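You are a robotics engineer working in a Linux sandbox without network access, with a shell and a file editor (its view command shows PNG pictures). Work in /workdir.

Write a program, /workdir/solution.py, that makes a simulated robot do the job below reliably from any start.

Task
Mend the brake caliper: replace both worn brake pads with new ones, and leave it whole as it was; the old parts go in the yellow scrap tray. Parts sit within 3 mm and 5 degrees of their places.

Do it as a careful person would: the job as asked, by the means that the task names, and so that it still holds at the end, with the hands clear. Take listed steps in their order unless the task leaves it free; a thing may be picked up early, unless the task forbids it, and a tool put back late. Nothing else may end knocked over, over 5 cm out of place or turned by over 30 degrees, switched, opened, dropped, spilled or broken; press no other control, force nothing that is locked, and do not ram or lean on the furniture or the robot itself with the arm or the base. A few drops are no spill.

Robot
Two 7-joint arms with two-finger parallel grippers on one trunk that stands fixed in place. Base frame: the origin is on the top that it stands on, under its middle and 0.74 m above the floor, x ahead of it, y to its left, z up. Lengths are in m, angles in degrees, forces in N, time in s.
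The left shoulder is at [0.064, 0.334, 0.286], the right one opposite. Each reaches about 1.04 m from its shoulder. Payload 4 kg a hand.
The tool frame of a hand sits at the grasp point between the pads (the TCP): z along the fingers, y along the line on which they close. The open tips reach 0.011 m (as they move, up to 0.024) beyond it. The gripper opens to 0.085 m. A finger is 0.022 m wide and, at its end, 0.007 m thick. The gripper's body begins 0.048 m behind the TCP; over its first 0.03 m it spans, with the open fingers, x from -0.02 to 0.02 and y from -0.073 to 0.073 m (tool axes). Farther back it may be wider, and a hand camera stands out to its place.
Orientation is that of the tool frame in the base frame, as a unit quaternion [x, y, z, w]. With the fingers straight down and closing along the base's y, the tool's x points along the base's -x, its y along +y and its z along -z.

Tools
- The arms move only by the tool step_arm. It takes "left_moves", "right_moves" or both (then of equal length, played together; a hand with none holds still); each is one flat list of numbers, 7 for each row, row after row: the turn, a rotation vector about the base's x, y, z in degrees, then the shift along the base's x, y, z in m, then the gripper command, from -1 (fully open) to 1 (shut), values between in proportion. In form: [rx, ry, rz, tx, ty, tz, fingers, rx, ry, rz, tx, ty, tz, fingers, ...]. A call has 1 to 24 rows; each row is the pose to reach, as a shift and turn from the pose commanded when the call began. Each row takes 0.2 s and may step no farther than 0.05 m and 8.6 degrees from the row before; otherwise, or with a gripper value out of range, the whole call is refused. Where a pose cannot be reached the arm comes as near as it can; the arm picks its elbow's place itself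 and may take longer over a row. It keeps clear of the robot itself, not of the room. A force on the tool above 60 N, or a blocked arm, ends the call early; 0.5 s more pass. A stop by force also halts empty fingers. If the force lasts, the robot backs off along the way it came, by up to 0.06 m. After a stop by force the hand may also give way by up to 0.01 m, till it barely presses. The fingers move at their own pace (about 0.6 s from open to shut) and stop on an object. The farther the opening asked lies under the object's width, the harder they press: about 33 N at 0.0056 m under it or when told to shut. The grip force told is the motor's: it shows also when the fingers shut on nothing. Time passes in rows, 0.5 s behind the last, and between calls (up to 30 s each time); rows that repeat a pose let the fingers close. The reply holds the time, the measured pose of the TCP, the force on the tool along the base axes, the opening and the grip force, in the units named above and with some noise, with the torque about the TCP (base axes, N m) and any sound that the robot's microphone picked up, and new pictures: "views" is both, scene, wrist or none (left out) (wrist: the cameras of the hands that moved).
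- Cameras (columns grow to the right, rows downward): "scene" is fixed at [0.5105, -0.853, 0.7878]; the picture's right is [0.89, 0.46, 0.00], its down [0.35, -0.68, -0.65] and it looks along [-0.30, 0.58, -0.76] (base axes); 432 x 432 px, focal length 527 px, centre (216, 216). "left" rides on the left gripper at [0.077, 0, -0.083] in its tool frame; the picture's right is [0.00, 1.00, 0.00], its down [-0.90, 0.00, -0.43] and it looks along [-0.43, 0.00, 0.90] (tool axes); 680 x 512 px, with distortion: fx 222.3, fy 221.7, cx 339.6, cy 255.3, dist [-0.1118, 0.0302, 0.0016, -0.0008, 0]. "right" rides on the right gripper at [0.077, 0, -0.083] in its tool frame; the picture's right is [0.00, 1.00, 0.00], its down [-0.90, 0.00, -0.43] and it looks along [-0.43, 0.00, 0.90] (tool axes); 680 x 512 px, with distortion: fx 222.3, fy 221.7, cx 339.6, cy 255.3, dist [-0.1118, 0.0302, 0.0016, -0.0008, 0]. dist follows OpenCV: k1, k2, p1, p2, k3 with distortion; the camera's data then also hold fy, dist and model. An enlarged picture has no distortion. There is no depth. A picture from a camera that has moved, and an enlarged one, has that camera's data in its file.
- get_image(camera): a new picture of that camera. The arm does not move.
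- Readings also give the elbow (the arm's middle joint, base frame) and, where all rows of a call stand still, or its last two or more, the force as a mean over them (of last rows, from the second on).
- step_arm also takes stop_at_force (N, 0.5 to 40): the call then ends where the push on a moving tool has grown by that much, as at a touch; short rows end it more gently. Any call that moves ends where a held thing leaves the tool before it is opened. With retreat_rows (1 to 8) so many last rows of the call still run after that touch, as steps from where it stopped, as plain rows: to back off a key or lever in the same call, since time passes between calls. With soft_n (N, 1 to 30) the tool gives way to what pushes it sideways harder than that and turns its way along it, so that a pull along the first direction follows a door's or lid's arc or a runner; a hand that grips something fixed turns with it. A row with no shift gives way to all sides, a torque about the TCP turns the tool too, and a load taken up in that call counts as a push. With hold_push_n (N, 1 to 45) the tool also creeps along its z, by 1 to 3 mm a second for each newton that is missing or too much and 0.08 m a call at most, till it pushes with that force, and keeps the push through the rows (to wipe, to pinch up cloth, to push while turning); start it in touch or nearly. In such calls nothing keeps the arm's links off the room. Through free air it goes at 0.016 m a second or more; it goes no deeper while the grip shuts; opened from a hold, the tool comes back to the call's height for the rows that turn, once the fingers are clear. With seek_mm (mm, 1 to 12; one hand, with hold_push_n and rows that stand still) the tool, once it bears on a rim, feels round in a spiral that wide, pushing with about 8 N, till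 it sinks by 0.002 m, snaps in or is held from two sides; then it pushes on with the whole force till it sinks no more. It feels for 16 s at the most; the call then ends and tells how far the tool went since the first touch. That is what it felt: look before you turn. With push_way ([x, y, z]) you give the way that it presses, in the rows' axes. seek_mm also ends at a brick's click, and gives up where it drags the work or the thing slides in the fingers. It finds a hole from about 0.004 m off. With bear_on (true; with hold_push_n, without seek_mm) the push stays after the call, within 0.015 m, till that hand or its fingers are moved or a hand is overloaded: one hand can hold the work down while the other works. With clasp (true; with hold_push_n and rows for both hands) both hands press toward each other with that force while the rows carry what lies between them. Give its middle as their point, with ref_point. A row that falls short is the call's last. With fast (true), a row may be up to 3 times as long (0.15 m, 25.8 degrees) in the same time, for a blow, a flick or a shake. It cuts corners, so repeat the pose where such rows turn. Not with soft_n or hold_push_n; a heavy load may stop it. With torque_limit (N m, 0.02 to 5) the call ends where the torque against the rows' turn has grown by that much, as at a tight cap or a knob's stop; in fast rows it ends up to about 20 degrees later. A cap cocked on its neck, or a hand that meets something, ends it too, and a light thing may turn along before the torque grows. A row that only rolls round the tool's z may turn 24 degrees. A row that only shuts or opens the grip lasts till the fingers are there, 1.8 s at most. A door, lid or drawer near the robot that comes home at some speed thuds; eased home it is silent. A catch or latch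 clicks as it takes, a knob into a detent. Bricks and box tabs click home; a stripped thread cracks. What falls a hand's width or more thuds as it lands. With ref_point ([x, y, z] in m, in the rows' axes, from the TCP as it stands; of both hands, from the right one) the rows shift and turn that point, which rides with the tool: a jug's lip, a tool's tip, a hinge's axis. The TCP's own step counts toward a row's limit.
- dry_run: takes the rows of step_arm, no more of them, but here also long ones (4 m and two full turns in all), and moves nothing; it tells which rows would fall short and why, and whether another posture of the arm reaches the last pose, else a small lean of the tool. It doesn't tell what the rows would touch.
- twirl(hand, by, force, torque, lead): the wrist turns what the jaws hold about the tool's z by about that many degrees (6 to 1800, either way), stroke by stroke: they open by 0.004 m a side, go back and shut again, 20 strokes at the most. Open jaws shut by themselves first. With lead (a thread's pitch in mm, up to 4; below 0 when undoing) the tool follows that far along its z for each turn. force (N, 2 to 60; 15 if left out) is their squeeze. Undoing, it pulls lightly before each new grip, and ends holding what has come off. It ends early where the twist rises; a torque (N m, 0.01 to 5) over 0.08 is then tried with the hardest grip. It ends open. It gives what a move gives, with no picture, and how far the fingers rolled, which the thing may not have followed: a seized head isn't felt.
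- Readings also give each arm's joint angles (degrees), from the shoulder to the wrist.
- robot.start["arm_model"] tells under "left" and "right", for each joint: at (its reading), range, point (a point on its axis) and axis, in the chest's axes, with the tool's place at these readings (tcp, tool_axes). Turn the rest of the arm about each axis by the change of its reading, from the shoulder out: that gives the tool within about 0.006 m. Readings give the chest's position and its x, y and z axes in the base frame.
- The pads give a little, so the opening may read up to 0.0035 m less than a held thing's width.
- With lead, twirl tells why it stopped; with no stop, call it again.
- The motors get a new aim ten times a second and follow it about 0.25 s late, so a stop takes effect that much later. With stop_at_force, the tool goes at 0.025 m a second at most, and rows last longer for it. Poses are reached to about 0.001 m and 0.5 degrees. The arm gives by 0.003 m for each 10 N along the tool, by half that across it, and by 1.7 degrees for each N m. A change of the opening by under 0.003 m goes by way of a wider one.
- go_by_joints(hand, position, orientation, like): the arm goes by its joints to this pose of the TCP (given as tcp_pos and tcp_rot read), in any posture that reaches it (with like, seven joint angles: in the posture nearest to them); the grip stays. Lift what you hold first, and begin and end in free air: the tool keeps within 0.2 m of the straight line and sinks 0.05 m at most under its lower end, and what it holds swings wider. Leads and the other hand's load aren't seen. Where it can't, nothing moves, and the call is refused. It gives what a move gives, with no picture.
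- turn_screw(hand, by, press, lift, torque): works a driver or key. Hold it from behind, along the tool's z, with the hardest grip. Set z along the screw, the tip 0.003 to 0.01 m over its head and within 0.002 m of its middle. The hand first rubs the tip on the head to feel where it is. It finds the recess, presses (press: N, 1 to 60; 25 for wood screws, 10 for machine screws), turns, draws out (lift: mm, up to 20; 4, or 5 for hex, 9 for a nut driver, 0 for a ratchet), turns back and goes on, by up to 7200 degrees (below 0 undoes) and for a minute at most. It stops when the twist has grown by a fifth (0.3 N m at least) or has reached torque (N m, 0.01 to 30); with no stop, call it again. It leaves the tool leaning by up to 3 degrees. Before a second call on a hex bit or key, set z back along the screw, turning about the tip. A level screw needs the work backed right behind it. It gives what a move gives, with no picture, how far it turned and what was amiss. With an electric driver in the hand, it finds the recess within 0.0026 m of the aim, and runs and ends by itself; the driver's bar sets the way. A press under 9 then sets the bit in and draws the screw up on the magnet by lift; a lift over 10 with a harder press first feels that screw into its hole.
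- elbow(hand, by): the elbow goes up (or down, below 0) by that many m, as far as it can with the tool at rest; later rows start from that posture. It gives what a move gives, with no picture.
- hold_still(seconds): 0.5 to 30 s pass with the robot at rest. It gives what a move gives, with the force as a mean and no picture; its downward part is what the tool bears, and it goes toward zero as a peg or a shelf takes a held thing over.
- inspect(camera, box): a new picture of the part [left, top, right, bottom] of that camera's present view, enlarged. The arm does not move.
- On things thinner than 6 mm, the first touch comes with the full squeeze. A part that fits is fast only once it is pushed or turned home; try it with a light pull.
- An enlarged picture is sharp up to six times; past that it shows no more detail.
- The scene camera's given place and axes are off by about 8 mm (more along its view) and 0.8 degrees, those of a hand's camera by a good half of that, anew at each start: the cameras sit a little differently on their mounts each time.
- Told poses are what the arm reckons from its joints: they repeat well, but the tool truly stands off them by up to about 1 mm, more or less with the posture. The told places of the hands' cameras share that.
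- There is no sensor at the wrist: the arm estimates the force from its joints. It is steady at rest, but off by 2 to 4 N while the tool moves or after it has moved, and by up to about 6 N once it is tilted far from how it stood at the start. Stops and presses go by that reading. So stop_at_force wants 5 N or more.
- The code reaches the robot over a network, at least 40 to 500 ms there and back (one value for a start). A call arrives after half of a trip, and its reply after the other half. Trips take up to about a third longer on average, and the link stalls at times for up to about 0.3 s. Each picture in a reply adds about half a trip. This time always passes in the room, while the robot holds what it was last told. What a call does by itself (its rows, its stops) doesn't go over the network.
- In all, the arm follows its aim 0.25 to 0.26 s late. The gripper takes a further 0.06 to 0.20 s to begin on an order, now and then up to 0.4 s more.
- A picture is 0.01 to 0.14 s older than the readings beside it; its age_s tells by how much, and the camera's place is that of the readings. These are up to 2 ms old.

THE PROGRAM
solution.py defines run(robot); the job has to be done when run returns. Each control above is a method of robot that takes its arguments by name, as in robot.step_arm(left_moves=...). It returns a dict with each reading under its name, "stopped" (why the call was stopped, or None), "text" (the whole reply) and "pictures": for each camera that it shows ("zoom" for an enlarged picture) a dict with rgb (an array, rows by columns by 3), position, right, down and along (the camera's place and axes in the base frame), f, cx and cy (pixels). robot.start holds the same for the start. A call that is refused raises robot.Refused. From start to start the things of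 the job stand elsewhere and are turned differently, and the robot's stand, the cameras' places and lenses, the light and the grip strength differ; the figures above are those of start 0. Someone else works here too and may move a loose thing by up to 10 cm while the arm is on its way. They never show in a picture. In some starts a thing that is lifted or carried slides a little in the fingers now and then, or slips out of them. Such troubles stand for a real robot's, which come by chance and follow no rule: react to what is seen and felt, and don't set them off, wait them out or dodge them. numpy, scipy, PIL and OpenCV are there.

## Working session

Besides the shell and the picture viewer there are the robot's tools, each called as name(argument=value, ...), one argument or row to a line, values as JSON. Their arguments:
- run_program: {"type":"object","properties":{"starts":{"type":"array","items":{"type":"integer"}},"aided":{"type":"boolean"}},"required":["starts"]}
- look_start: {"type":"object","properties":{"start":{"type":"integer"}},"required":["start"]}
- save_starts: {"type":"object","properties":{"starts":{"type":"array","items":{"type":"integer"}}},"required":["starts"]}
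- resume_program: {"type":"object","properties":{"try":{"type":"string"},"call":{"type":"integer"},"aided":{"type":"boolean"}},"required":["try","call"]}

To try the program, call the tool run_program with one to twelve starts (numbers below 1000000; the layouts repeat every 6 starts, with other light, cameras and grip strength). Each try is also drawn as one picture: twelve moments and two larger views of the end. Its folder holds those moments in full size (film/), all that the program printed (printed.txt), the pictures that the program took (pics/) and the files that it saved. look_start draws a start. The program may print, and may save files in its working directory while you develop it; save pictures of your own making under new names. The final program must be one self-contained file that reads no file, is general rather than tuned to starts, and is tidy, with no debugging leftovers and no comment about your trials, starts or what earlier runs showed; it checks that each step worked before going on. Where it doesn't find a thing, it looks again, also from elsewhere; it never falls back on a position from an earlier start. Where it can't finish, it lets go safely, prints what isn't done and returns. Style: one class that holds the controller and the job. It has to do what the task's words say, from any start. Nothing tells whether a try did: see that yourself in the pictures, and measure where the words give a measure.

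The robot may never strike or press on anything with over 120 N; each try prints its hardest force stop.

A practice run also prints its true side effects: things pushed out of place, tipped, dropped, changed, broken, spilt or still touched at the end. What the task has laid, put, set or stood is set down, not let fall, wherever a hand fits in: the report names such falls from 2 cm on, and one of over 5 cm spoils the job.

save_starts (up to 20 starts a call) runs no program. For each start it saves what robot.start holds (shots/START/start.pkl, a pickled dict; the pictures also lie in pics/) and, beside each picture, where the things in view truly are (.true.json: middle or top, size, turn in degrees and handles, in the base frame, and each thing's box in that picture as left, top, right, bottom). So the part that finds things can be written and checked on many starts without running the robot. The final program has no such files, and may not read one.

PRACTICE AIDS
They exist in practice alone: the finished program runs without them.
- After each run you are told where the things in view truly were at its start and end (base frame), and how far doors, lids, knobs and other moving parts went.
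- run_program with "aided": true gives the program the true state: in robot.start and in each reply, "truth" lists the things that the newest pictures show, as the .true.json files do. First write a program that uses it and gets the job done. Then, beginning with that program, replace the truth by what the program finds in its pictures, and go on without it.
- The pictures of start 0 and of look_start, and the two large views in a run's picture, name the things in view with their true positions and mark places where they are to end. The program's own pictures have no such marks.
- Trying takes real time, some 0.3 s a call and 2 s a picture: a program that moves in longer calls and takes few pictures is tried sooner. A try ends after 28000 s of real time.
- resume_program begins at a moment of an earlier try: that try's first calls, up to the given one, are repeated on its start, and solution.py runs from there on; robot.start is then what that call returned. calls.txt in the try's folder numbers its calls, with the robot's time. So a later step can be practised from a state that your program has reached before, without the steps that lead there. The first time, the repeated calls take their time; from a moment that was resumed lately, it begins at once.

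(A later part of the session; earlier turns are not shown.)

```bash
cd /workdir && cat src/30_kinds.py && sed -n 1,330p src/40_job.py
```

```text
# ------------------------------------------------------------------------------- kinds of things

LEVEL = np.eye(4)
ALONG_X, ALONG_Y, ALONG_Z = turn("z", 90), LEVEL, turn("x", 90)
FLAT = [turn("x", 90), turn("x", -90)]
ON_END = [turn("y", 90), turn("y", -90)]
LEANING = [turn("x", side * tilt) @ turn("y", spin)
           for tilt, step in ((68, 90), (45, 45), (20, 45)) for side in (1, -1) for spin in range(0, 360, step)]
DOWNWARD = [slant @ roll for slant in [LEVEL, *all_round([turn("y", tilt) for tilt in (15, 30, 45, 60)], 45)]
            for roll in all_round([turn("x", 180)], 30)]


def grips(point_mm, closing, width_mm, contacts, cost=0.0, step=5):
    """Grips on a point of a thing from all round the line on which the fingers close.

    A contact tells where the point lies on the fingers' faces, in mm aside from their middle and
    back from their tips, and what that adds to the cost.
    """
    width = width_mm * MM
    frames = [shift(*np.multiply(point_mm, MM)) @ closing @ turn("y", lean) @ turn("z", side)
              for lean, side in product(range(0, 360, step), (0, 180))]
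    return [Record(pose=frame @ shift(aside * MM, 0, depth * MM - finger_reach(width)), cost=cost + extra,
                   width=width, opening=min(width + 0.009, FULL_GAP))
            for frame, (aside, depth, extra) in product(frames, contacts)]


def pad_grips(lining):
    """Grips across the plate's edges, and pinches on its faces for a pad that stands awkwardly."""
    on_edge = [(0, 8, 0), (0, 6, 0.3), (0, 4, 0.8), (0, 1.2, 2)]
    on_edge += [(s * aside, depth, cost) for s in (1, -1)
                for aside, depth, cost in ((7, 4, 1.5), (5.5, 2.5, 1.8), (3.5, 1.2, 2.2), (10.3, 0.8, 6))]
    found = [*grips((0, 0, 55), ALONG_X, 22, on_edge), *grips((0, 0, 32), ALONG_X, 65, on_edge, 1),
             *grips((0, 0, 30), ALONG_Z, 60, on_edge[1:4], 2, 15)]
    for point, width in (((0, 0, 53), 4), ((25, 0, 39), 4), ((-25, 0, 39), 4), ((0, -lining / 2, 8), 4 + lining)):
        found += grips(point, ALONG_Y, width, [(0, 4, 0)], 3, 30)
    for grip in found:  # a pad that the hand's camera sees edge on is hard to measure
        grip.cost += 20 * max(0.04 - abs((grip.pose @ CAMERA_MOUNT)[1, 3]), 0)
    return found


def cover_grips():
    contacts = [(0, 7, 0), (0, 3, 0.4), (0, -1, 1), (7, 3, 1.2), (-7, 3, 1.2)]
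    return [*grips((0, 0, 10), ALONG_Y, 36, contacts), *grips((0, 0, 10), ALONG_X, 79, contacts, 1),
            *(grip for x in (22, -22) for grip in grips((x, 0, 10), ALONG_Y, 36, contacts[:3], 1.5, 15))]


def pin_grips():
    """Grips from above on the head; the less of its length lies between the fingers, the more they cost."""
    found, axis = [], np.outer(np.arange(-16.5, 0), (0, MM, 0))
    for roll, y in product((0, 15, -15, 30, -30), range(-24, 4, 3)):
        for grip in grips((0, y, 0), turn("y", roll) @ ALONG_X, 11.4, [(0, 6.5, 0), (0, 4.5, 0.6)], abs(roll) / 15):
            x, _, z = apply(invert(grip.pose), axis).T
            length_mm = np.sum((np.abs(x) < 0.011) & (z < finger_reach(grip.width) - 0.004))
            grip.cost += 0.12 * (17 - length_mm)
            if length_mm >= 7 and grip.pose[2, 2] < -0.3:
                found.append(grip)
    return found


def touches(solids, pose):
    """Ways to set the shut fingertips down on a part at a pose, in the form of grips."""
    tips = list(product((-0.0105, 0.0105), (-0.0065, 0.0065), [finger_reach(0)]))
    frames = [shift(*-min(apply(attitude, tips), key=lambda corner: corner[2])) @ attitude for attitude in DOWNWARD]
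    found = []
    for way, aside in [(LEVEL, 0), *product(all_round([LEVEL], 45), [0.022])]:
        x, y, z = apply(pose, middle_of(solids)) + aside * way[:3, 0]
        top = level_under((x, y, z + 0.05), [(part, pose) for part in solids])
        found += [Record(pose=invert(pose) @ shift(x, y, top + 0.002) @ frame, cost=50 * aside, width=0, opening=0)
                  for frame in frames if top > 0]
    return found


def kind(name, solids, colour, rests=([LEVEL],), holds=()):
    """Rests are the attitudes in which such a thing can lie on a level, in groups with the handiest first."""
    corners = corners_of(solids) / MM
    balls = balls_in(zip(corners.min(axis=0), corners.max(axis=0)), 5, 0) if holds else None
    return Record(name=name, solids=solids, colour=colour, rests=rests, grips=holds, balls=balls)


CALIPER = kind("caliper", caliper_model(), "red")
BOARD = kind("pad board", board_model(), "wood")
TRAY = kind("scrap tray", tray_model(), "yellow")
COVER = kind("cover", cover_model(), "dark", [[LEVEL], FLAT + ON_END, [turn("x", 180)]], cover_grips())
PIN = kind("pin", pin_model(), "gold", holds=pin_grips())
WORN_PAD = kind("worn pad", pad_model("brown", 1), "brown", [FLAT], pad_grips(1))
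NEW_PAD = kind("new pad", pad_model("teal", 5), "teal", [FLAT[:1], FLAT[1:]], pad_grips(5))

COVER_SEAT = shift(z=0.106)
PIN_SEATS = [shift(x, -0.030, 0.098) for x in (-0.021, 0.021)]
PAD_SEATS = [turn("z", yaw) @ shift(0, 0.00925, 0.060) for yaw in (0, 180)]
HOLDER_SEATS = [shift(y=y) @ turn("z", yaw) @ shift(0, 0.0024, 0.009) for yaw in (0, 180) for y in (-0.0523, 0.0377)]
PIN_TRAVEL = 0.0395  # frees both pads and leaves the pin resting in the front wall


def drawn_out(seat, length):
    """The place of a pin that is drawn out of its seat. Once it is clear of the pads it sags in the wall."""
    sag = np.interp(length, (0.012, 0.038, 0.046), (0, 4.2, 7))
    return seat @ shift(y=0.008) @ turn("x", sag) @ shift(y=-0.008 - length)


def seating(seat, short):
    """A way to leave a part in its seat: where it is let go, perhaps a little short, and where it comes to rest."""
    return Record(place=raised(seat, short), rest=seat, cost=500 * short)


def layings(its_kind, rests, spot, level, cost=0.0):
    """Ways to leave a part on a spot. A pad may touch down with one edge and sink flat from there."""
    leans = (0,) if its_kind is COVER else (0, 30, -30, 45, -45)
    return [Record(place=resting(its_kind.solids, attitude @ turn("x", lean), *spot, level),
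                   rest=resting(its_kind.solids, attitude, *spot, level), cost=cost + (lean / 30) ** 4)
            for attitude, lean in product(all_round(rests, 30), leans)]
# -------------------------------------------------------------------------------------- the job

LOOKOUTS = {side: shift(0.36, y, 0.47) @ turn("x", 180) for side, y in zip(HANDS, (0.25, -0.25))}
STAND_OFF = shift(z=-0.035)
LIFT = 0.07
LONGEST_ROW = 0.05, 8.6
ATTEMPTS = 30
EASY_LEG = 12
GOOD_FIT, SURE_FIT = 0.5, 0.65
NUDGES = np.array(sorted(product((0, -0.6, 0.6), repeat=2), key=np.linalg.norm)) * MM
CELL, CELLS = 0.01, 280
HAND_OUTLINE = np.array([(0.085, 0, -0.09, 1), (-0.06, 0, -0.09, 1), (0, 0.06, -0.07, 1), (0, -0.06, -0.07, 1),
                         (0.05, 0, -0.15, 1), (0, 0, -0.2, 1), (0, 0, -0.26, 1), (0, 0, -0.33, 1)])


def cell_of(points):
    """Indices into the maps of the bench."""
    return tuple(np.clip(np.rint(points[..., axis] / CELL).astype(int) + CELLS // 2, 0, CELLS - 1) for axis in (0, 1))


def cheapest_first(costs):
    """The indices of a table's finite costs, in rising order."""
    return zip(*np.unravel_index(np.argsort(costs, axis=None)[:np.isfinite(costs).sum()], costs.shape))


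def is_near(pose, other, length, angle):
    return all(np.less(distance(pose, other), (length, angle)))


def pose_of(item):
    """A thing's or a hand's pose. Each has its place on a base: another thing, a hand, or None for the bench."""
    return LEVEL if item is None else pose_of(item.base) @ item.place


def centre_of(thing):
    return apply(pose_of(thing), middle_of(thing.kind.solids))


def rebase(thing, base, pose, seat=None, grip=None):
    thing.base, thing.place, thing.seat, thing.grip = base, invert(pose_of(base)) @ pose, seat, grip


def standing_out(pin):
    return max(pin.seat[1, 3] - pin.place[1, 3], 0.0)


class CaliperJob:
    """The controller and the job.

    An attempt that goes wrong raises InterruptedError and is made anew. A step that cannot be done
    at all raises RuntimeError.
    """

    def __init__(self, robot):
        self.robot = robot
        self.hands = [Record(side=side, base=None, opening=FULL_GAP, mount=CAMERA_MOUNT, gains=np.ones(3),
                             lens=robot.start["pictures"][side]) for side in HANDS]
        self.cover_is_fast = True
        self.note(robot.start)
        self.active = self.hands[0]
        self.bench = np.zeros((CELLS, CELLS), bool)
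        self.unseen_below = np.full((CELLS, CELLS), 0.3)
        self.setbacks, self.bystanders, self.things = [], [], []
        self.caliper, self.board, self.tray = self.add(CALIPER), self.add(BOARD), self.add(TRAY)
        self.cover = self.add(COVER, self.caliper, COVER_SEAT)
        self.pins = [self.add(PIN, self.caliper, seat) for seat in PIN_SEATS]
        self.worn_pads = [self.add(WORN_PAD, self.caliper, seat) for seat in PAD_SEATS]
        self.new_pads = [self.add(NEW_PAD, self.board, seat) for seat in HOLDER_SEATS[:2]]

    def add(self, its_kind, base=None, seat=None):
        self.things.append(Record(kind=its_kind, base=base, place=seat, seat=seat, grip=None, in_doubt=not base))
        return self.things[-1]

    # ------------------------------------------------------------------------------------ steps

    def steps(self):
        return [("find the caliper, the new pads and the scrap tray", self.survey),
                ("take the cover off", self.remove_cover),
                ("draw the pins", self.draw_pins),
                ("lay the worn pads in the scrap tray", self.scrap_pads),
                ("set the new pads in", self.fit_pads),
                ("push the pins home", self.push_pins),
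                ("put the cover back on", self.fit_cover),
                ("check the scrap tray", self.check_scrap)]

    def run(self):
        steps = self.steps()
        try:
            while steps:
                steps[0][1]()
                steps.pop(0)
        except (RuntimeError, self.robot.Refused) as problem:
            print(f"Stopped, as {problem}. Not done: {'; '.join(label for label, _ in steps)}.")
        try:
            self.persist(self.things, lambda thing: not thing.grip, lambda thing: self.bring(thing, self.stopovers(thing)))
            self.park(self.active)
        except (RuntimeError, self.robot.Refused) as problem:
            print(f"The hands are not clear, as {problem}.")

    def persist(self, things, is_done, attempt):
        """Make attempts until each of the things has been seen to be done with."""
        self.setbacks, trouble = [], "the attempts lead nowhere"
        for _ in range(ATTEMPTS):
            try:
                for thing in self.things:
                    if thing.in_doubt:
                        self.locate(thing)
                waiting = [thing for thing in things if thing.grip or not is_done(thing)]
                if not waiting:
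                    return
                attempt(min(waiting, key=lambda thing: (not thing.grip, thing.seat is not None)))
            except InterruptedError as setback:
                trouble = setback
        raise RuntimeError(trouble)

    def survey(self):
        for hand in sorted(self.hands, key=lambda each: abs(each.place[1, 3])):
            self.park(hand)
        for hand in self.hands:
            self.calibrate(hand)
        for thing in (self.caliper, self.board, self.tray):
            self.locate(thing)
        self.park(self.active)
        self.map_bench()

    def remove_cover(self):
        self.persist([self.cover], lambda cover: pose_of(cover)[2, 2] > 0.99 and pose_of(cover)[2, 3] < 0.004,
                     lambda cover: self.bring(cover, self.stopovers(cover)))

    def draw_pins(self):
        self.persist(self.pins, lambda pin: standing_out(pin) > PIN_TRAVEL - 0.0015, lambda pin: self.slide_pin(pin, PIN_TRAVEL))

    def scrap_pads(self):
        self.persist(self.worn_pads, self.is_in_tray, lambda pad: self.bring(pad, [self.tray_site(), *self.stopovers(pad)]))

    def fit_pads(self):
        self.persist(self.new_pads, self.is_fitted, lambda pad: self.bring(pad, self.seat_sites(pad) + self.stopovers(pad)))

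    def push_pins(self):
        self.persist(self.pins, lambda pin: standing_out(pin) < 0.001, lambda pin: self.slide_pin(pin, 0.0))

    def fit_cover(self):
        self.persist([self.cover], lambda cover: self.is_fitted(cover) and self.cover_is_fast,
                     lambda cover: self.bring(cover, self.seat_sites(cover) + self.stopovers(cover)))

    def check_scrap(self):
        for thing in (self.tray, *self.worn_pads):
            thing.in_doubt = True
        self.scrap_pads()

    def is_fitted(self, thing):
        return thing.base is self.caliper and is_near(thing.place, thing.seat, 0.0025, 4)

    def is_in_tray(self, thing):
        corners = apply(invert(pose_of(self.tray)) @ pose_of(thing), corners_of(thing.kind.solids))
        return (np.abs(corners[:, :2]) < (0.087, 0.102)).all() and corners[:, 2].min() < 0.02

    # --------------------------------------------------------------------------------- handling

    @contextmanager
    def trying(self, pose):
        """Should what follows go wrong, this pose of the tool is less welcome from then on."""
        self.setbacks.append(pose)
        yield
        self.setbacks.pop()

    def slide_pin(self, pin, drawn):
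        """Slide a pin along its bore toward where its head stands off the wall by the length given."""
        hand, grip, stop = self.plan_stroke(pin, drawn)
        x, z = NUDGES[len(self.setbacks) % len(NUDGES)]
        with self.trying(pose_of(pin) @ grip.pose):
            self.grasp(hand, pin, grip)
            held = invert(pose_of(pin)) @ hand.place
            on_axis = pose_of(self.caliper) @ pin.seat @ shift(x, 0, z)
            self.push(hand, on_axis @ shift(y=-standing_out(pin)) @ held, 15, 0.002)
            resisted = not self.push(hand, on_axis @ shift(y=-stop if stop else 0.007) @ held, 8, 0.0015)
            pin.place, pin.in_doubt = invert(pose_of(self.caliper)) @ hand.place @ invert(held), True
            if not stop and resisted and standing_out(pin) < 0.005:  # nothing but the wall can stop it there
                pin.place = pin.seat
            self.let_go(hand, grip)
            self.track(hand, pin)
            if abs(standing_out(pin) - stop) > 0.003:
                raise InterruptedError("a pin does not slide as far as it should")

    def bring(self, thing, sites):
        """Take a thing to the first of the sites, or to a later one where the grip has to change on the way."""
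        if not thing.grip:
            leg = self.route(thing, pose_of(thing), sites)
            if not leg:
                self.doubt_around(thing)
                leg = thing.seat is None and self.plan_drag(thing, sites)
                self.setbacks.append(pose_of(thing) @ leg.grip.pose if leg else self.active.place)
                if leg:
                    self.drag(thing, leg)
                raise InterruptedError(f"no hand can get at the {thing.kind.name}")
            with self.trying(pose_of(thing) @ leg.grip.pose):
                self.grasp(leg.hand, thing, leg.grip)
                self.lift(leg.hand, thing, leg.grip)
        leg = self.route(thing, None, sites) or next((leg for site in sites for leg in self.legs(thing, None, site)), None)
        if not leg:
            raise RuntimeError(f"there is nowhere to put the {thing.kind.name} down")
        with self.trying(self.tool_for(thing, leg.site, leg.option.place)):
            self.put_down(leg.hand, thing, leg.site, leg.option)

    def drag(self, thing, leg):
        """Slide a part along under the shut fingertips."""
        hand, start = leg.hand, pose_of(thing)
        tool, hand.opening = start @ leg.grip.pose, 0.0
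        self.activate(hand)
        if self.travel(hand, raised(tool, LIFT / 3)):
            self.push(hand, raised(tool, -0.008), 6, 0.002)
            if is_near(hand.place, tool, 0.009, 3):
                self.move(hand, [leg.option.rest @ invert(start) @ hand.place], 0.003, hold_push_n=7, push_way=[0, 0, -1])
                rebase(thing, None, leg.option.rest)
            self.move(hand, [raised(hand.place, LIFT / 3)], 0.005)

    def grasp(self, hand, thing, grip):
        """Close the fingers on a thing, measuring it twice on the way there."""
        self.activate(hand)
        hand.opening = grip.opening
        if not self.travel(hand, pose_of(thing) @ grip.pose @ STAND_OFF):
            raise InterruptedError(f"the arm does not get to the {thing.kind.name}")
        self.set_fingers(hand, grip.opening)
        self.track(hand, thing)
        self.push(hand, pose_of(thing) @ grip.pose @ shift(z=-0.02), 10, 0.005, rest=2)
        self.track(hand, thing)
        goal = pose_of(thing) @ grip.pose
        self.push(hand, goal, 10, 0.004)
        if is_near(hand.place, goal, 0.003, 2):
            if thing.seat is None and gauge(self.obstacles(hand, thing))(hand_balls(grip.width, grip.width), [goal]) < 0.002:
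                self.push(hand, raised(goal, -0.002), 6, 0.001)  # right down to what a thin part lies on
            self.set_fingers(hand, 0.0)
            if hand.gap > EMPTY_GAP and abs(hand.gap - grip.width) < 0.004:
                return
        self.let_go(hand, grip)
        thing.in_doubt = True
        raise InterruptedError(f"the fingers do not get hold of the {thing.kind.name}")

    def lift(self, hand, thing, grip):
        """Lift a thing. If it sticks, or is seen to have slid in the fingers, it is put back."""
        start, base, pose, seat = hand.place, thing.base, pose_of(thing), thing.seat
        origin = Record(base=base, depth=next((site.depth for site in self.seat_sites(thing) if site.base is base), 0))
        as_it_was = seating(thing.place if seat is None else seat, 0)
        rebase(thing, hand, pose, grip=grip)
        if not self.push(hand, raised(start, LIFT), 25, 0.005):
            self.push(hand, start, 10, 0.003)
            rebase(thing, base, pose, seat)
            self.let_go(hand, grip)
            raise InterruptedError(f"the {thing.kind.name} is stuck")
        self.refine(self.close_up(hand, thing), thing)
        tips = shift(z=finger_reach(grip.width))
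        if not is_near(invert(thing.place) @ tips, grip.pose @ tips, 0.004, 360):
            self.put_down(hand, thing, origin, as_it_was)
            raise InterruptedError(f"the {thing.kind.name} keeps sliding in the fingers")

    def put_down(self, hand, thing, site, option):
        self.activate(hand)
        goal = self.tool_for(thing, site, option.place)
        if not self.travel(hand, raised(goal, LIFT)):
            raise InterruptedError(f"the arm does not get the {thing.kind.name} to its place")
        view = self.close_up(hand, thing, site.base)
        self.refine(view, thing)
        if site.base:
            self.confirm(view, site.base)
        if not (self.insert if site.depth else self.lay)(hand, thing, site, option):
            self.push(hand, raised(goal, LIFT), 25, 0.005)
            raise InterruptedError(f"the {thing.kind.name} does not go into its place")
        grip, thing.in_doubt = thing.grip, True
        rebase(thing, site.base, pose_of(site.base) @ option.rest, seat=option.rest if site.depth else None)
        self.let_go(hand, grip)
        if site.depth:
            self.track(hand, thing)

    @staticmethod
    def tool_for(thing, site, place):
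        """The pose of the hand that holds a thing at a place on a site."""
        return pose_of(site.base) @ place @ invert(thing.place)

    def lay(self, hand, thing, site, option):
        """Lower a thing until it touches down. Tells whether that is about where it should."""
        goal = self.tool_for(thing, site, option.place)
        if self.push(hand, raised(goal, 0.008), 10, 0.005):
            self.push(hand, raised(goal, -0.004), 6, 0.002)
        return is_near(hand.place, goal, 0.015, 5)

    def insert(self, hand, thing, site, option):
        """Line a thing up over its seat and push it in. Tells whether it got there."""
        for nudge in NUDGES:
            over = raised(option.rest, site.depth) @ shift(*nudge)
            for _ in range(4):
                if not self.push(hand, self.tool_for(thing, site, over), 15, 0.005, rest=3):
                    return False
                view = self.close_up(hand, thing)
                self.refine(view, thing)
                self.confirm(view, site.base)
                if is_near(hand.place, self.tool_for(thing, site, over), 0.001, 1):
                    break
            if self.push(hand, self.tool_for(thing, site, raised(over, -min(0.016, site.depth - 0.003))), 7, 0.001):
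                goal = self.tool_for(thing, site, option.place)
                self.push(hand, raised(goal, -0.007 * is_near(option.place, option.rest, MM, 1)), 8, 0.002)
                if hand.place[2, 3] < goal[2, 3] + 0.003 and (thing is not self.cover or self.snap_on(hand)):
                    return True
        return False

    def snap_on(self, hand):
        """Bear down on the cover, each time harder, until it is heard to snap on. Tells whether it has."""
        for force in (15, 25):
            self.move(hand, [hand.place], rest=8, hold_push_n=force, push_way=[0, 0, -1])
            if self.cover_is_fast:
                break
        self.move(hand, [hand.place], rest=8, hold_push_n=5, push_way=[0, 0, -1])
        return self.cover_is_fast

    def let_go(self, hand, grip):
        self.set_fingers(hand, grip.opening)
        self.move(hand, [hand.place @ STAND_OFF], 0.012, rest=2)

    # ------------------------------------------------------------------------------------ sites

    def seat_sites(self, thing):
        """The free seats that a part fits, with how deep it goes into them."""
        def site(base, seats, shorts, depth):
            taken = [other.place for other in self.things if other.base is base and other is not thing]
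            free = [seat for seat in seats if not any(is_near(seat, place, 0.01, 360) for place in taken)]
            return Record(base=base, options=[seating(*each) for each in product(free, shorts)], depth=depth)

        if thing is self.cover:
            return [site(self.caliper, [COVER_SEAT], [0], 0.008)]
        return [site(self.caliper, PAD_SEATS, [0, 0.006, 0.012], 0.054), site(self.board, HOLDER_SEATS, [0, 0.008], 0.028)]
```

```bash
cd /workdir && sed -n 330,823p src/40_job.py
```

```text
    def tray_site(self):
        options = [option for y in (-0.04, 0.04) for option in layings(WORN_PAD, FLAT, (0, y), 0.004)]
        return Record(base=self.tray, options=options, depth=0)

    def surroundings(self, thing):
        """A site with places all round a part. The more bare bench one has about it, the less it costs."""
        room = ndimage.uniform_filter(self.bench.astype(float), 15)
        options = []
        for way, length in product(all_round([LEVEL], 30), (0.03, 0.06)):
            offset = length * way[:3, 0]
            place, cell = shift(*offset) @ pose_of(thing), cell_of(centre_of(thing) + offset)
            if not self.unseen_below[cell]:
                options.append(Record(place=place, rest=place, cost=-20 * room[cell]))
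        return Record(base=None, options=options, depth=0)

    def stopovers(self, thing):
        """Sites on the bare bench near a part, one for each way that it can lie there, the handiest first."""
        room = ndimage.distance_transform_edt(self.bench) * CELL
        spots = (2 * np.argwhere(room[::2, ::2] > 0.04) - CELLS // 2) * CELL
        costs = 8 * np.linalg.norm(spots - centre_of(thing)[:2], axis=1) - 50 * np.minimum(room[cell_of(spots)], 0.08)
        chosen = []
        for index in np.argsort(costs):
            if len(chosen) < 5 and all(np.linalg.norm(spots[index] - spots[other]) > 0.06 for other in chosen):
                chosen.append(index)
        return [Record(base=None, depth=0,
                       options=[option for i in chosen for option in layings(thing.kind, rests, spots[i], 0, costs[i])])
                for rests in thing.kind.rests]

    # --------------------------------------------------------------------------------- planning

    def route(self, thing, start, sites, limits=(EASY_LEG, np.inf)):
        """The first leg of a way to the first site, of easy legs if there is one.

        Later sites are stopovers that lead on to earlier ones.
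        """
        for limit, (rank, site) in product(limits, enumerate(sites)):
            for leg in islice(self.legs(thing, start, site, thing.kind.grips, limit), 8):
                if rank == 0 or self.route(thing, pose_of(site.base) @ leg.option.rest, sites[:rank], [limit - 1]):
                    return leg
        return None

    def legs(self, thing, start, site, holds=(), limit=np.inf):
        """Ways to take a thing to a site, the best first: from a pose, or as it is held if that is None."""
        if start is None:
            hands, choices = [thing.base], [Record(**{**vars(thing.grip), "pose": invert(thing.place)})]
        else:
            hands, choices = self.hands, holds
        poses = np.array([choice.pose for choice in choices])
        goals = [pose_of(site.base) @ option.place for option in site.options]
        costs = np.full((len(hands), len(goals), len(choices)), np.inf)
        for hand, table in zip(hands, costs):
            taking = np.zeros(1) if start is None else self.effort(hand, start @ poses) + [each.cost for each in choices]
            usable = np.isfinite(taking)
            for row, goal, option in zip(table, goals, site.options) if usable.any() else ():
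                row[usable] = taking[usable] + self.effort(hand, goal @ poses[usable]) + option.cost
        at_goal = [gauge(self.obstacles(hand, thing)) for hand in hands]

        @lru_cache(None)
        def at_start(h):
            return gauge(self.obstacles(hands[h], thing) + [(part, start) for part in thing.kind.solids])

        @lru_cache(None)
        def can_take(h, c):
            grip = choices[c]
            return start is None or (self.has_room(at_start(h), hands[h], grip, start, 0)
                                     and at_goal[h](hand_balls(grip.width, grip.width), [start @ grip.pose]) > 0)

        @lru_cache(None)
        def is_free(g):
            rest = pose_of(site.base) @ site.options[g].rest
            return site.depth or at_goal[0](thing.kind.balls, [raised(goals[g], 0.004), raised(rest, 0.004)]).min() > 0

        taken, slack = set(), 0.003 if start is None else 0.0005
        for h, g, c in cheapest_first(np.where(costs < limit, costs, np.inf)):
            if (g not in taken and is_free(g) and can_take(h, c)
                    and self.has_room(at_goal[h], hands[h], choices[c], goals[g], slack)):
                taken.add(g)
                yield Record(hand=hands[h], grip=choices[c], site=site, option=site.options[g])

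    @staticmethod
    def has_room(clearance, hand, grip, pose, slack):
        """Whether a hand can come to a grip on a thing at a pose, and lift it from there."""
        tool = pose @ grip.pose
        balls = hand_balls(grip.opening, grip.width)
        if clearance(balls, [tool]) < -slack:
            return False
        way = [tool, tool @ between(LEVEL, STAND_OFF, 0.4), tool @ STAND_OFF, raised(tool, LIFT / 3), raised(tool, LIFT)]
        postures = posture_for(hand.side, np.array(way), posture_for(hand.side, tool))
        return joint_reserve(postures).min() > 0 and clearance(balls, way[1:]).min() > -slack

    def plan_drag(self, thing, sites):
        """A way to slide a part to where a route leads on from it, or at least to where it has more room."""
        start = pose_of(thing)
        legs = list(islice(self.legs(thing, start, self.surroundings(thing), touches(thing.kind.solids, start)), 8))
        return next(chain((leg for leg in legs if self.route(thing, leg.option.rest, sites, [np.inf])), legs), None)

    def plan_stroke(self, pin, drawn):
        """The hand and grip that best slide a pin to its goal or part of the way, and how far out it then stands."""
        on_axis, now = pose_of(self.caliper) @ pin.seat, standing_out(pin)
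        stops = np.linspace(drawn, now, 6)[:-1]
        ways = np.array([[pose_of(pin)] + [on_axis @ shift(y=-out) for out in np.linspace(now, stop, 3)] for stop in stops])
        tools = ways[:, :, None] @ np.array([grip.pose for grip in PIN.grips])
        costs = np.array([self.effort(hand, tools).max(axis=1) for hand in self.hands])
        costs += np.add.outer([0, 3, 3.5, 4.5, 6], [grip.cost for grip in PIN.grips])
        gauges = [gauge(self.obstacles(hand, pin)) for hand in self.hands]
        for h, s, g in cheapest_first(costs):
            if all(self.has_room(gauges[h], self.hands[h], PIN.grips[g], pose, -0.001) for pose in ways[s]):
                return self.hands[h], PIN.grips[g], stops[s]
        pin.in_doubt = True
        raise InterruptedError("no hand has room to slide a pin")

    def effort(self, hand, poses):
        """What speaks against each of some poses of a hand; infinite where it cannot or should not take it."""
        reserve = joint_reserve(posture_for(hand.side, poses))
        tilt = np.degrees(np.arccos(np.clip(-poses[..., 2, 2], -1, 1)))
        reach = np.linalg.norm(poses[..., :2, 3] - SHOULDERS[hand.side][:2], axis=-1)
        setbacks = sum((np.abs(poses - pose) < (0.2, 0.2, 0.2, 0.012)).all(axis=(-2, -1)) for pose in self.setbacks)
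        cost = (tilt / 40) ** 2 + 4 / (np.abs(reserve) + 2) + 5 * reach + 6 * self.share_unseen(poses) + setbacks
        own_side = poses[..., 1, 3] * np.sign(SHOULDERS[hand.side][1]) > -0.14  # clear of the other arm
        return np.where((reserve > 0) & (tilt < 80) & (setbacks < 3) & own_side, cost, np.inf)

    def share_unseen(self, poses):
        """How much of a hand, at each of some poses, is in room that has not been seen to be empty."""
        points = np.einsum("...ij,nj->...ni", poses, HAND_OUTLINE)
        tops = self.unseen_below[cell_of(points)]
        return ((tops > 0) & (points[..., 2] < tops + 0.04)).mean(axis=-1)

    def plan_way(self, hand, goal):
        """Poses that lead to a goal or straight over it: up as far as needed, then across by the joints.

        To pass the other arm, the shoulder may turn ahead of the other joints or after them.
        """
        load = self.load_of(hand)
        gap = round(max(hand.gap, hand.opening), 3)
        balls = hand_balls(gap, gap)
        if load:
            carried = np.column_stack([apply(load.place, load.kind.balls[:, :3]), load.kind.balls[:, 3]])
            balls = np.concatenate([balls, carried])
        clearance = gauge(self.obstacles(hand, load))
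        final, best, least = posture_for(hand.side, goal), None, np.inf
        tightest = min(clearance(balls, [hand.place])[0] - MM, 0)
        heights = (0, 0.04, 0.1, 0.2)
        for rise, drop, lead in sorted(product(heights, heights, (0, 0.3, -0.3)), key=lambda each: np.abs(each).sum()):
            ends = np.array([posture_for(hand.side, raised(hand.place, rise), hand.posture),
                             posture_for(hand.side, raised(goal, drop), final)])
            cost = rise + drop + abs(lead)
            if cost < least and (joint_reserve(ends)[[rise > 0, drop > 0]] > 0).all():
                shares = np.linspace([0] * 6, 1, int(np.ptp(ends, axis=0).sum() / 8) + 3)
                shares += lead * np.sin(np.pi * shares) * (1, -1, -1, -1, -1, -1)
                swing = [pose_in(hand.side, posture) for posture in ends[0] + shares * (ends[1] - ends[0])]
                gaps = clearance(balls, swing[1:-1])
                upright = [raised(pose, height / 2) for pose, height in ((hand.place, rise), (goal, drop)) if height]
                cost += (20 * np.maximum(0.025 - gaps, 0).mean() + 10 * max(0.012 - gaps.min(), 0) + (gaps.min() < 0)
                         + self.share_unseen(np.array(swing)).mean())
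                if cost < least and (np.append(gaps, clearance(balls, upright)) > tightest).all():
                    best, least = swing, cost
        return best

    def obstacles(self, hand, *left_out):
        """All (solid, pose) pairs around a hand, with the other arm at its lookout."""
        side = HANDS[hand.side == "left"]
        tool, shoulder = LOOKOUTS[side][:3, 3], SHOULDERS[side]
        elbow, wrist = shoulder + UPPER_ARM * UP, tool + HAND_LENGTH * UP
        robot = TRUNK + [limb(shoulder, elbow, 0.06), limb(elbow, wrist, 0.06), limb(wrist, tool - 0.02 * UP, 0.085)]
        return [(part, LEVEL) for part in robot] + self.bystanders + [
            (part, pose_of(thing)) for thing in self.things for part in thing.kind.solids
            if all(thing is not other for other in left_out) and (thing.base or thing).place is not None]

    def load_of(self, hand):
        return next((thing for thing in self.things if thing.base is hand), None)

    # ----------------------------------------------------------------------------------- seeing

    def view(self, hand, picture):
        screens = [(part, hand.place) for part in finger_model(hand.gap)]
        return make_view(picture, hand.gains, hand.place @ hand.mount, screens)

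    def wide_view(self, hand):
        return self.view(hand, self.note(self.robot.get_image(camera=hand.side))["pictures"][hand.side])

    def zoom(self, hand, points, margin):
        """An enlarged view of points and a margin round them."""
        wide = make_view(hand.lens, hand.gains, hand.place @ hand.mount)
        pixels = project(wide, points[:, None] + margin * np.concatenate([np.eye(3), -np.eye(3)]))
        size = np.array(wide.rgb.shape[1::-1])
        low, high = np.clip([pixels.min(axis=0), pixels.max(axis=0)], 0, size)
        half = size / 2 * np.clip(((high - low) / size).max(), 1 / 6, 0.7)
        middle = np.clip((low + high) / 2, half, size - half)
        box = [int(edge) for edge in (*(middle - half), *(middle + half))]
        return self.view(hand, self.robot.inspect(camera=hand.side, box=box)["pictures"]["zoom"])

    def close_up(self, hand, *things):
        corners = [apply(pose_of(thing), corners_of(thing.kind.solids)) for thing in things if thing]
        return self.zoom(hand, np.concatenate(corners), 0.03)

    def calibrate(self, hand):
        """Find a camera's colour balance from the bench and its true mount from the fingers that it sees."""
        hand.gains = colour_gains([hand.lens["rgb"], self.robot.get_image(camera=hand.side)["pictures"][hand.side]["rgb"]])
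        sights = []
        for opening in (0.03, FULL_GAP):
            self.set_fingers(hand, opening)
            view = self.zoom(hand, apply(hand.place, [(0, opening / 2, 0), (0, -opening / 2, 0)]), 0.03)
            view.screens = []
            sights.append((view, finger_model(hand.gap)))
        best = best_first(fit_mount(sights, CAMERA_MOUNT @ shift(*offset))
                          for offset in MM * np.array(list(product((-3, 3), (-3, 3), (-15, -5, 5, 15)))))[0]
        if best.quality < GOOD_FIT:
            raise RuntimeError(f"the {hand.side} camera does not show the fingers as expected")
        hand.mount = best.pose

    def map_bench(self):
        """Note where the bench is bare, where the leaflet stands, and how low the rest of the room is seen to be empty."""
        steps = (np.arange(CELLS) - CELLS // 2) * CELL
        cells = np.stack([*np.meshgrid(steps, steps, indexing="ij"), np.zeros((CELLS, CELLS))], axis=-1)

        def mark_known(solids, pose):
            extent = corners_of(solids).max(axis=0) + 0.025
            self.unseen_below[(np.abs(apply(invert(pose), cells)) < extent).all(axis=-1)] = 0

        views = [self.wide_view(hand) for hand in self.hands]
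        for view in views:
            pixels = project(view, cells).reshape(CELLS, CELLS, 2)
            bare = likeness(sample(cv2.blur(view.rgb, (3, 3)), pixels), "green") > 0.5
            bare = ndimage.binary_opening(ndimage.binary_closing(bare & in_picture(view, pixels)))
            self.bench |= bare
            for height in np.arange(0, 0.3, CELL):
                points = cells[bare] + (view.pose[:3, 3] - cells[bare]) * height / view.pose[2, 3]
                np.minimum.at(self.unseen_below, cell_of(points), height)
        for thing in (self.caliper, self.board, self.tray):
            mark_known(thing.kind.solids, thing.place)
        feet = cells[ndimage.binary_dilation(self.bench) & (self.unseen_below > 0)]
        card, hull = leaflet_model()
        leaflet = find_card(views, card, feet, self.obstacles(self.active))
        if leaflet.quality > SURE_FIT:
            self.bystanders.append((hull, leaflet.pose))
            mark_known([hull], leaflet.pose)
        self.unseen_below[(self.unseen_below >= 0.3) & (np.abs(cells[..., 1]) > 0.38)] = np.inf  # perhaps a wall
        self.unseen_below = ndimage.maximum_filter(ndimage.minimum_filter(self.unseen_below, 2), 7)

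    def refine(self, view, thing):
        """Correct a thing's place from a view. Tells whether the view shows it there."""
        if thing.kind is PIN:
            return self.refine_pin(view, thing)
        solids, others = thing.kind.solids, self.obstacles(self.active, thing)
        base, pivot = pose_of(thing.base), shift(*middle_of(solids))

        def fit(places, spread, reach):
            return best_first(fit_pose(view, solids, base @ place, spread, reach, others, pivot) for place in places)[0]

        if thing.grip:
            tips = shift(z=finger_reach(thing.grip.width) - 0.005)
            pivot, spread = invert(thing.place) @ tips, (0.003, 0.0005, 0.003, 1.5, 8, 1.5)
            best = fit([thing.place], spread, 0.006)
            if best.quality < SURE_FIT:
                slid = [tips @ shift(z=slide) @ turn("y", angle) @ invert(pivot)
                        for slide, angle in product((0, 0.008), range(-60, 61, 15))]
                best = best_first([best, fit(slid, spread, 0.01)])[0]
        elif not thing.kind.grips:
            pivot = shift(z=corners_of(solids)[:, 2].max())
            level = shift(*thing.place[:2, 3]) @ turn("z", np.degrees(np.arctan2(*thing.place[1::-1, 0])))
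            best = fit([level], (0.005, 0.005, 0.002, 0.15, 0.15, 2), 0.008)
        elif thing.seat is not None:
            best = fit([thing.seat], (0.0007, 0.0007, 0.002, 1.5, 1, 1), 0.003)
        else:
            best = settled(view, solids, fit([thing.place], (0.005, 0.005, 0.005, 4, 4, 4), 0.008), others)
        if best.quality > GOOD_FIT:
            thing.place = invert(base) @ best.pose
        return best.quality > GOOD_FIT

    def refine_pin(self, view, pin):
        """Correct how a pin stands in its bore. Tells whether the view shows how far it is drawn.

        Only a view from the side does, and less exactly than the hand has measured it in sliding the pin.
        """
        base, length, others = pose_of(self.caliper), standing_out(pin), self.obstacles(self.active, pin)
        eye = apply(invert(pose_of(pin)), view.pose[:3, 3])
        from_side = abs(eye[1]) < 0.45 * np.linalg.norm(eye)
        best = best_first(fit_pose(view, PIN.solids, base @ drawn_out(pin.seat, out), (0.0003, 0.002, 0.0001, 0.2, 0, 3),
                                   0.004, others, shift(y=0.008 + out))
                          for out in [length, *np.arange(0, 0.05 * from_side, 0.006)])[0]
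        place = invert(base) @ best.pose
        surplus = pin.seat[1, 3] - place[1, 3] - length
        if from_side and abs(surplus) > 0.002:
            if best.quality > SURE_FIT:
                pin.place = place
            return best.quality > SURE_FIT
        if best.quality > GOOD_FIT:
            pin.place = place @ shift(y=surplus)
        return from_side and best.quality > GOOD_FIT

    def confirm(self, view, thing):
        """Go on only if a view shows a thing. A pin may be hidden by the caliper, which then tells where it is."""
        thing.in_doubt = not self.refine(view, thing)
        if thing.in_doubt and thing.kind is not PIN:
            raise InterruptedError(f"the {thing.kind.name} is not seen where it should be")

    def track(self, hand, thing):
        """Measure a part from close by, and with it what it is seated in."""
        if thing.seat is None:
            view = self.close_up(hand, thing)
        else:
            view = self.close_up(hand, *(other for other in self.things if other.base is thing.base))
            self.confirm(view, thing.base)
        self.confirm(view, thing)

    def doubt_around(self, thing):
        """Have a thing looked for anew, and the loose things around it as well."""
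        for other in self.things:
            if other is thing or other.base is None and is_near(other.place, pose_of(thing), 0.2, 360):
                other.in_doubt = True

    def locate(self, thing):
        """Find a thing, from one viewpoint after another."""
        def shows(hand):
            if thing.seat is not None:
                self.refine(self.close_up(hand, thing.base), thing.base)
            return thing.place is not None and self.refine(self.close_up(hand, thing), thing)

        found = any(shows(hand) or self.spot(hand, thing) and shows(hand) for hand in self.viewpoints(thing))
        thing.in_doubt = False
        if not found:
            raise RuntimeError(f"the {thing.kind.name} is nowhere to be seen")

    def viewpoints(self, thing):
        """Hands in one viewpoint after another: round where a thing was, at the lookouts, and between those."""
        if thing.place is not None:
            yield from islice(self.circle(centre_of(thing), 0.2 + radius_of(thing.kind.solids)), 5)
        for (ahead, inward, roll), hand in product(((0, 0, 0), (0.12, 0.1, 0), (0.04, 0.18, 60)), self.hands):
            side = np.sign(SHOULDERS[hand.side][1])
            self.activate(hand)
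            if self.travel(hand, shift(ahead, -side * inward) @ LOOKOUTS[hand.side] @ turn("z", side * roll)):
                yield hand

    def circle(self, point, length):
        """Hands whose cameras look at a point over a length, each time from a new direction."""
        aims = shift(*point) @ DOWNWARD @ shift(*(-CAMERA_MOUNT[:3, 3] - length * UP))
        costs = np.array([self.effort(hand, aims) + 2 * (hand is not self.active)
                          + np.abs(posture_for(hand.side, aims) - hand.posture).max(axis=1) / 100 for hand in self.hands])
        costs[:, self.share_unseen(aims) > 0] = np.inf
        gauges, used = [gauge(self.obstacles(hand, self.load_of(hand))) for hand in self.hands], []
        for h, a in cheapest_first(costs):
            if (all(aims[a, :3, 2] @ direction < 0.9 for direction in used)
                    and gauges[h](hand_balls(FULL_GAP, 0), [aims[a]]) > 0.015):
                self.activate(self.hands[h])
                used.append(aims[a, :3, 2])
                if self.travel(self.hands[h], aims[a]):
                    self.note(self.robot.hold_still(seconds=0.5))
                    yield self.hands[h]

    def spot(self, hand, thing):
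        """Search a hand camera's present view for a thing. Tells whether it is found."""
        if thing.kind is PIN:
            return False
        riders = [other for other in self.things if other.base is thing]
        solids = thing.kind.solids + [solid(part.colour, apply(rider.place, part.corners) / MM)
                                      for rider in riders for part in rider.kind.solids]
        others, rests = self.obstacles(hand, thing, *riders), list(chain(*thing.kind.rests))
        wide, leads = self.wide_view(hand), []
        for pixel, level in blobs(wide, thing.kind.colour, others):
            level *= bool(thing.kind.grips)
            point = on_level(wide, pixel, level + (0.01 if thing.kind.grips else middle_of(solids)[2]))[0]
            quality = match_templates(wide, solids, all_round(rests, 15), point, level, others)[0].quality
            away = 0 if thing.place is None else np.linalg.norm((point - centre_of(thing))[:2])
            leads.append(Record(point=point, level=level, quality=quality - 2 * away))
        for lead in best_first(leads)[:3]:
            view = self.zoom(hand, lead.point[None], radius_of(solids) + 0.03)
            if (self.recognise_part if thing.kind.grips else self.recognise_fixture)(view, thing, lead, solids, others):
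                return True
        return False

    @staticmethod
    def recognise_fixture(view, thing, lead, solids, others):
        """Try a thing that stands on the bench at a lead. Tells whether it is there."""
        matches = match_templates(view, solids, all_round([LEVEL], 15), lead.point, 0, others)[:3]
        fits = [fit_pose(view, solids, match.pose @ turn("z", yaw), (0.02, 0.02, 0.003, 0.5, 0.5, 10), 0.02, others, LEVEL)
                for match, yaw in product(matches, (0, 180))]
        best = max(fits, key=lambda fit: fit.quality * colour_match(view, solids, fit.pose, others) ** 1.5)
        if best.quality > GOOD_FIT:
            thing.place = best.pose
        return best.quality > GOOD_FIT

    def recognise_part(self, view, thing, lead, solids, others):
        """Try a part at a lead, in a seat or in any attitude at all. Tells whether it is there."""
        pivot = shift(*middle_of(solids))
        seats = [(site.base, option.rest) for site in self.seat_sites(thing) for option in site.options
                 if not option.cost and is_near(pose_of(site.base) @ option.rest @ pivot, shift(*lead.point), 0.06, 360)]
        attitudes = all_round([*LEANING, *chain(*thing.kind.rests)], 15)
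        starts = [match.pose for match in match_templates(view, solids, attitudes, lead.point, lead.level, others)[:12]]
        fits = [fit_pose(view, solids, start, [0.015] * 3 + [20] * 3, 0.012, others, pivot) for start in starts]
        starts = [fit.pose for fit in best_first(fits)[:4]] + [pose_of(base) @ seat for base, seat in seats]
        best = best_first(fit_pose(view, solids, start, [0.005] * 3 + [5] * 3, 0.005, others, pivot) for start in starts)[0]
        pose = cover_pose(view, best.pose, pose_of(thing)) if thing is self.cover else best.pose
        if pose is None or best.quality < GOOD_FIT:
            return False
        for base, seat in seats:
            if is_near(pose, pose_of(base) @ seat, 0.005, 5):
                rebase(thing, base, pose, seat)
                return self.refine(view, base)
        twins = [other for other in self.things if other.kind is thing.kind and other is not thing]
        if best.quality < SURE_FIT or any(is_near(pose, pose_of(twin), 0.008, 15) for twin in twins):
            return False
        rebase(thing, None, pose)
        rebase(thing, self.tray if self.is_in_tray(thing) else None, pose)
        return True

    # ----------------------------------------------------------------------------------- moving

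    def note(self, reply):
        """Take over the readings of a reply."""
        for hand in self.hands:
            if f"{hand.side}_tcp_pos" in reply:
                hand.place = shift(*reply[f"{hand.side}_tcp_pos"])
                hand.place[:3, :3] = Rotation.from_quat(reply[f"{hand.side}_tcp_rot"]).as_matrix()
                hand.gap = reply[f"{hand.side}_finger_gap"]
                hand.joints = np.array(reply[f"{hand.side}_joint angles"])
                hand.posture = JOINT_SIGNS[hand.side] * [hand.joints[0] - hand.joints[2], hand.joints[1], *hand.joints[3:]]
        heard = str(reply.get("heard"))
        if "snap" in heard or "pop" in heard:
            self.cover_is_fast = heard.rfind("snap") > heard.rfind("pop")
        return reply

    def move(self, hand, poses, stride=0.04, rest=0, **options):
        """Lead the tool through poses and let it rest for some rows. Tells whether nothing stopped it."""
        steps, load = in_steps([hand.place, *poses], stride) + [poses[-1]] * rest, self.load_of(hand)
        for first in range(0, len(steps), 22):
            if not is_near(hand.place, steps[first], *LONGEST_ROW):
                return False
            rows = []
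            for pose in steps[first:first + 22]:
                offset, rotation = difference(hand.place, pose)
                rows += [*rotation.tolist(), *offset.tolist(), 1 - 2 * hand.opening / FULL_GAP]
            reply = self.note(self.robot.step_arm(**{f"{hand.side}_moves": rows}, **options))
            if load and hand.gap < EMPTY_GAP:
                self.lose(hand, load)
            if reply["stopped"]:
                return False
        return True

    def lose(self, hand, load):
        """Give up a load that the fingers have lost. Its fall may have shifted other things."""
        rebase(load, None, resting(load.kind.solids, pose_of(load), *centre_of(load)[:2]))
        self.doubt_around(load)
        self.set_fingers(hand, 0.03)
        raise InterruptedError(f"the {load.kind.name} keeps slipping out of the fingers")

    def push(self, hand, goal, force, stride, rest=0):
        """Move slowly toward a pose until it is reached or something resists with the force."""
        return self.move(hand, [goal], stride, rest, stop_at_force=force)

    def set_fingers(self, hand, opening):
        hand.opening = opening
        self.move(hand, [hand.place])

    def go(self, hand, goal):
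        """Go to a pose on a clear way, feeling for things on the last of the way down. Tells whether it got there."""
        if is_near(hand.place, goal, 0.012, 6):
            self.push(hand, goal, 15, 0.005)
        elif way := self.plan_way(hand, goal):
            rise, drop = way[0][2, 3] - hand.place[2, 3], way[-1][2, 3] - goal[2, 3]
            stretches = [way[:1]] * int(rise > 0.02) + [way[1:]] + [[raised(goal, 0.04)]] * int(drop > 0.06)
            if all(self.move(hand, stretch) for stretch in stretches) and drop > 0.02:
                if not self.push(hand, goal, 15, 0.005):
                    self.move(hand, way[-1:])
        return is_near(hand.place, goal, 0.004, 2)

    def travel(self, hand, goal):
        """Go to a pose, by way of the lookout if the direct way fails or winds the arm up."""
        if self.go(hand, goal) and abs(hand.joints[0]) < 145:
            return True
        self.park(hand)
        return self.go(hand, goal)

    def activate(self, hand):
        """Clear the bench for a hand: only one is away from its lookout at a time."""
        if hand is not self.active:
            self.park(self.active)
            self.active = hand

    def park(self, hand):
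        """Bring an arm to its lookout, and unwind its joints there."""
        lookout = LOOKOUTS[hand.side]
        if not self.go(hand, lookout):
            self.push(hand, raised(hand.place, 0.1), 15, 0.005)
            if not self.go(hand, lookout):
                raise RuntimeError(f"the {hand.side} arm does not get to its lookout")
        joints = np.insert(posture_for(hand.side, lookout) * JOINT_SIGNS[hand.side], 2, 0)
        if np.abs(hand.joints - joints).max() > 45:
            self.note(self.robot.go_by_joints(hand=hand.side, position=lookout[:3, 3].tolist(), like=joints.tolist(),
                                              orientation=Rotation.from_matrix(lookout[:3, :3]).as_quat().tolist()))


def run(robot):
    CaliperJob(robot).run()
```

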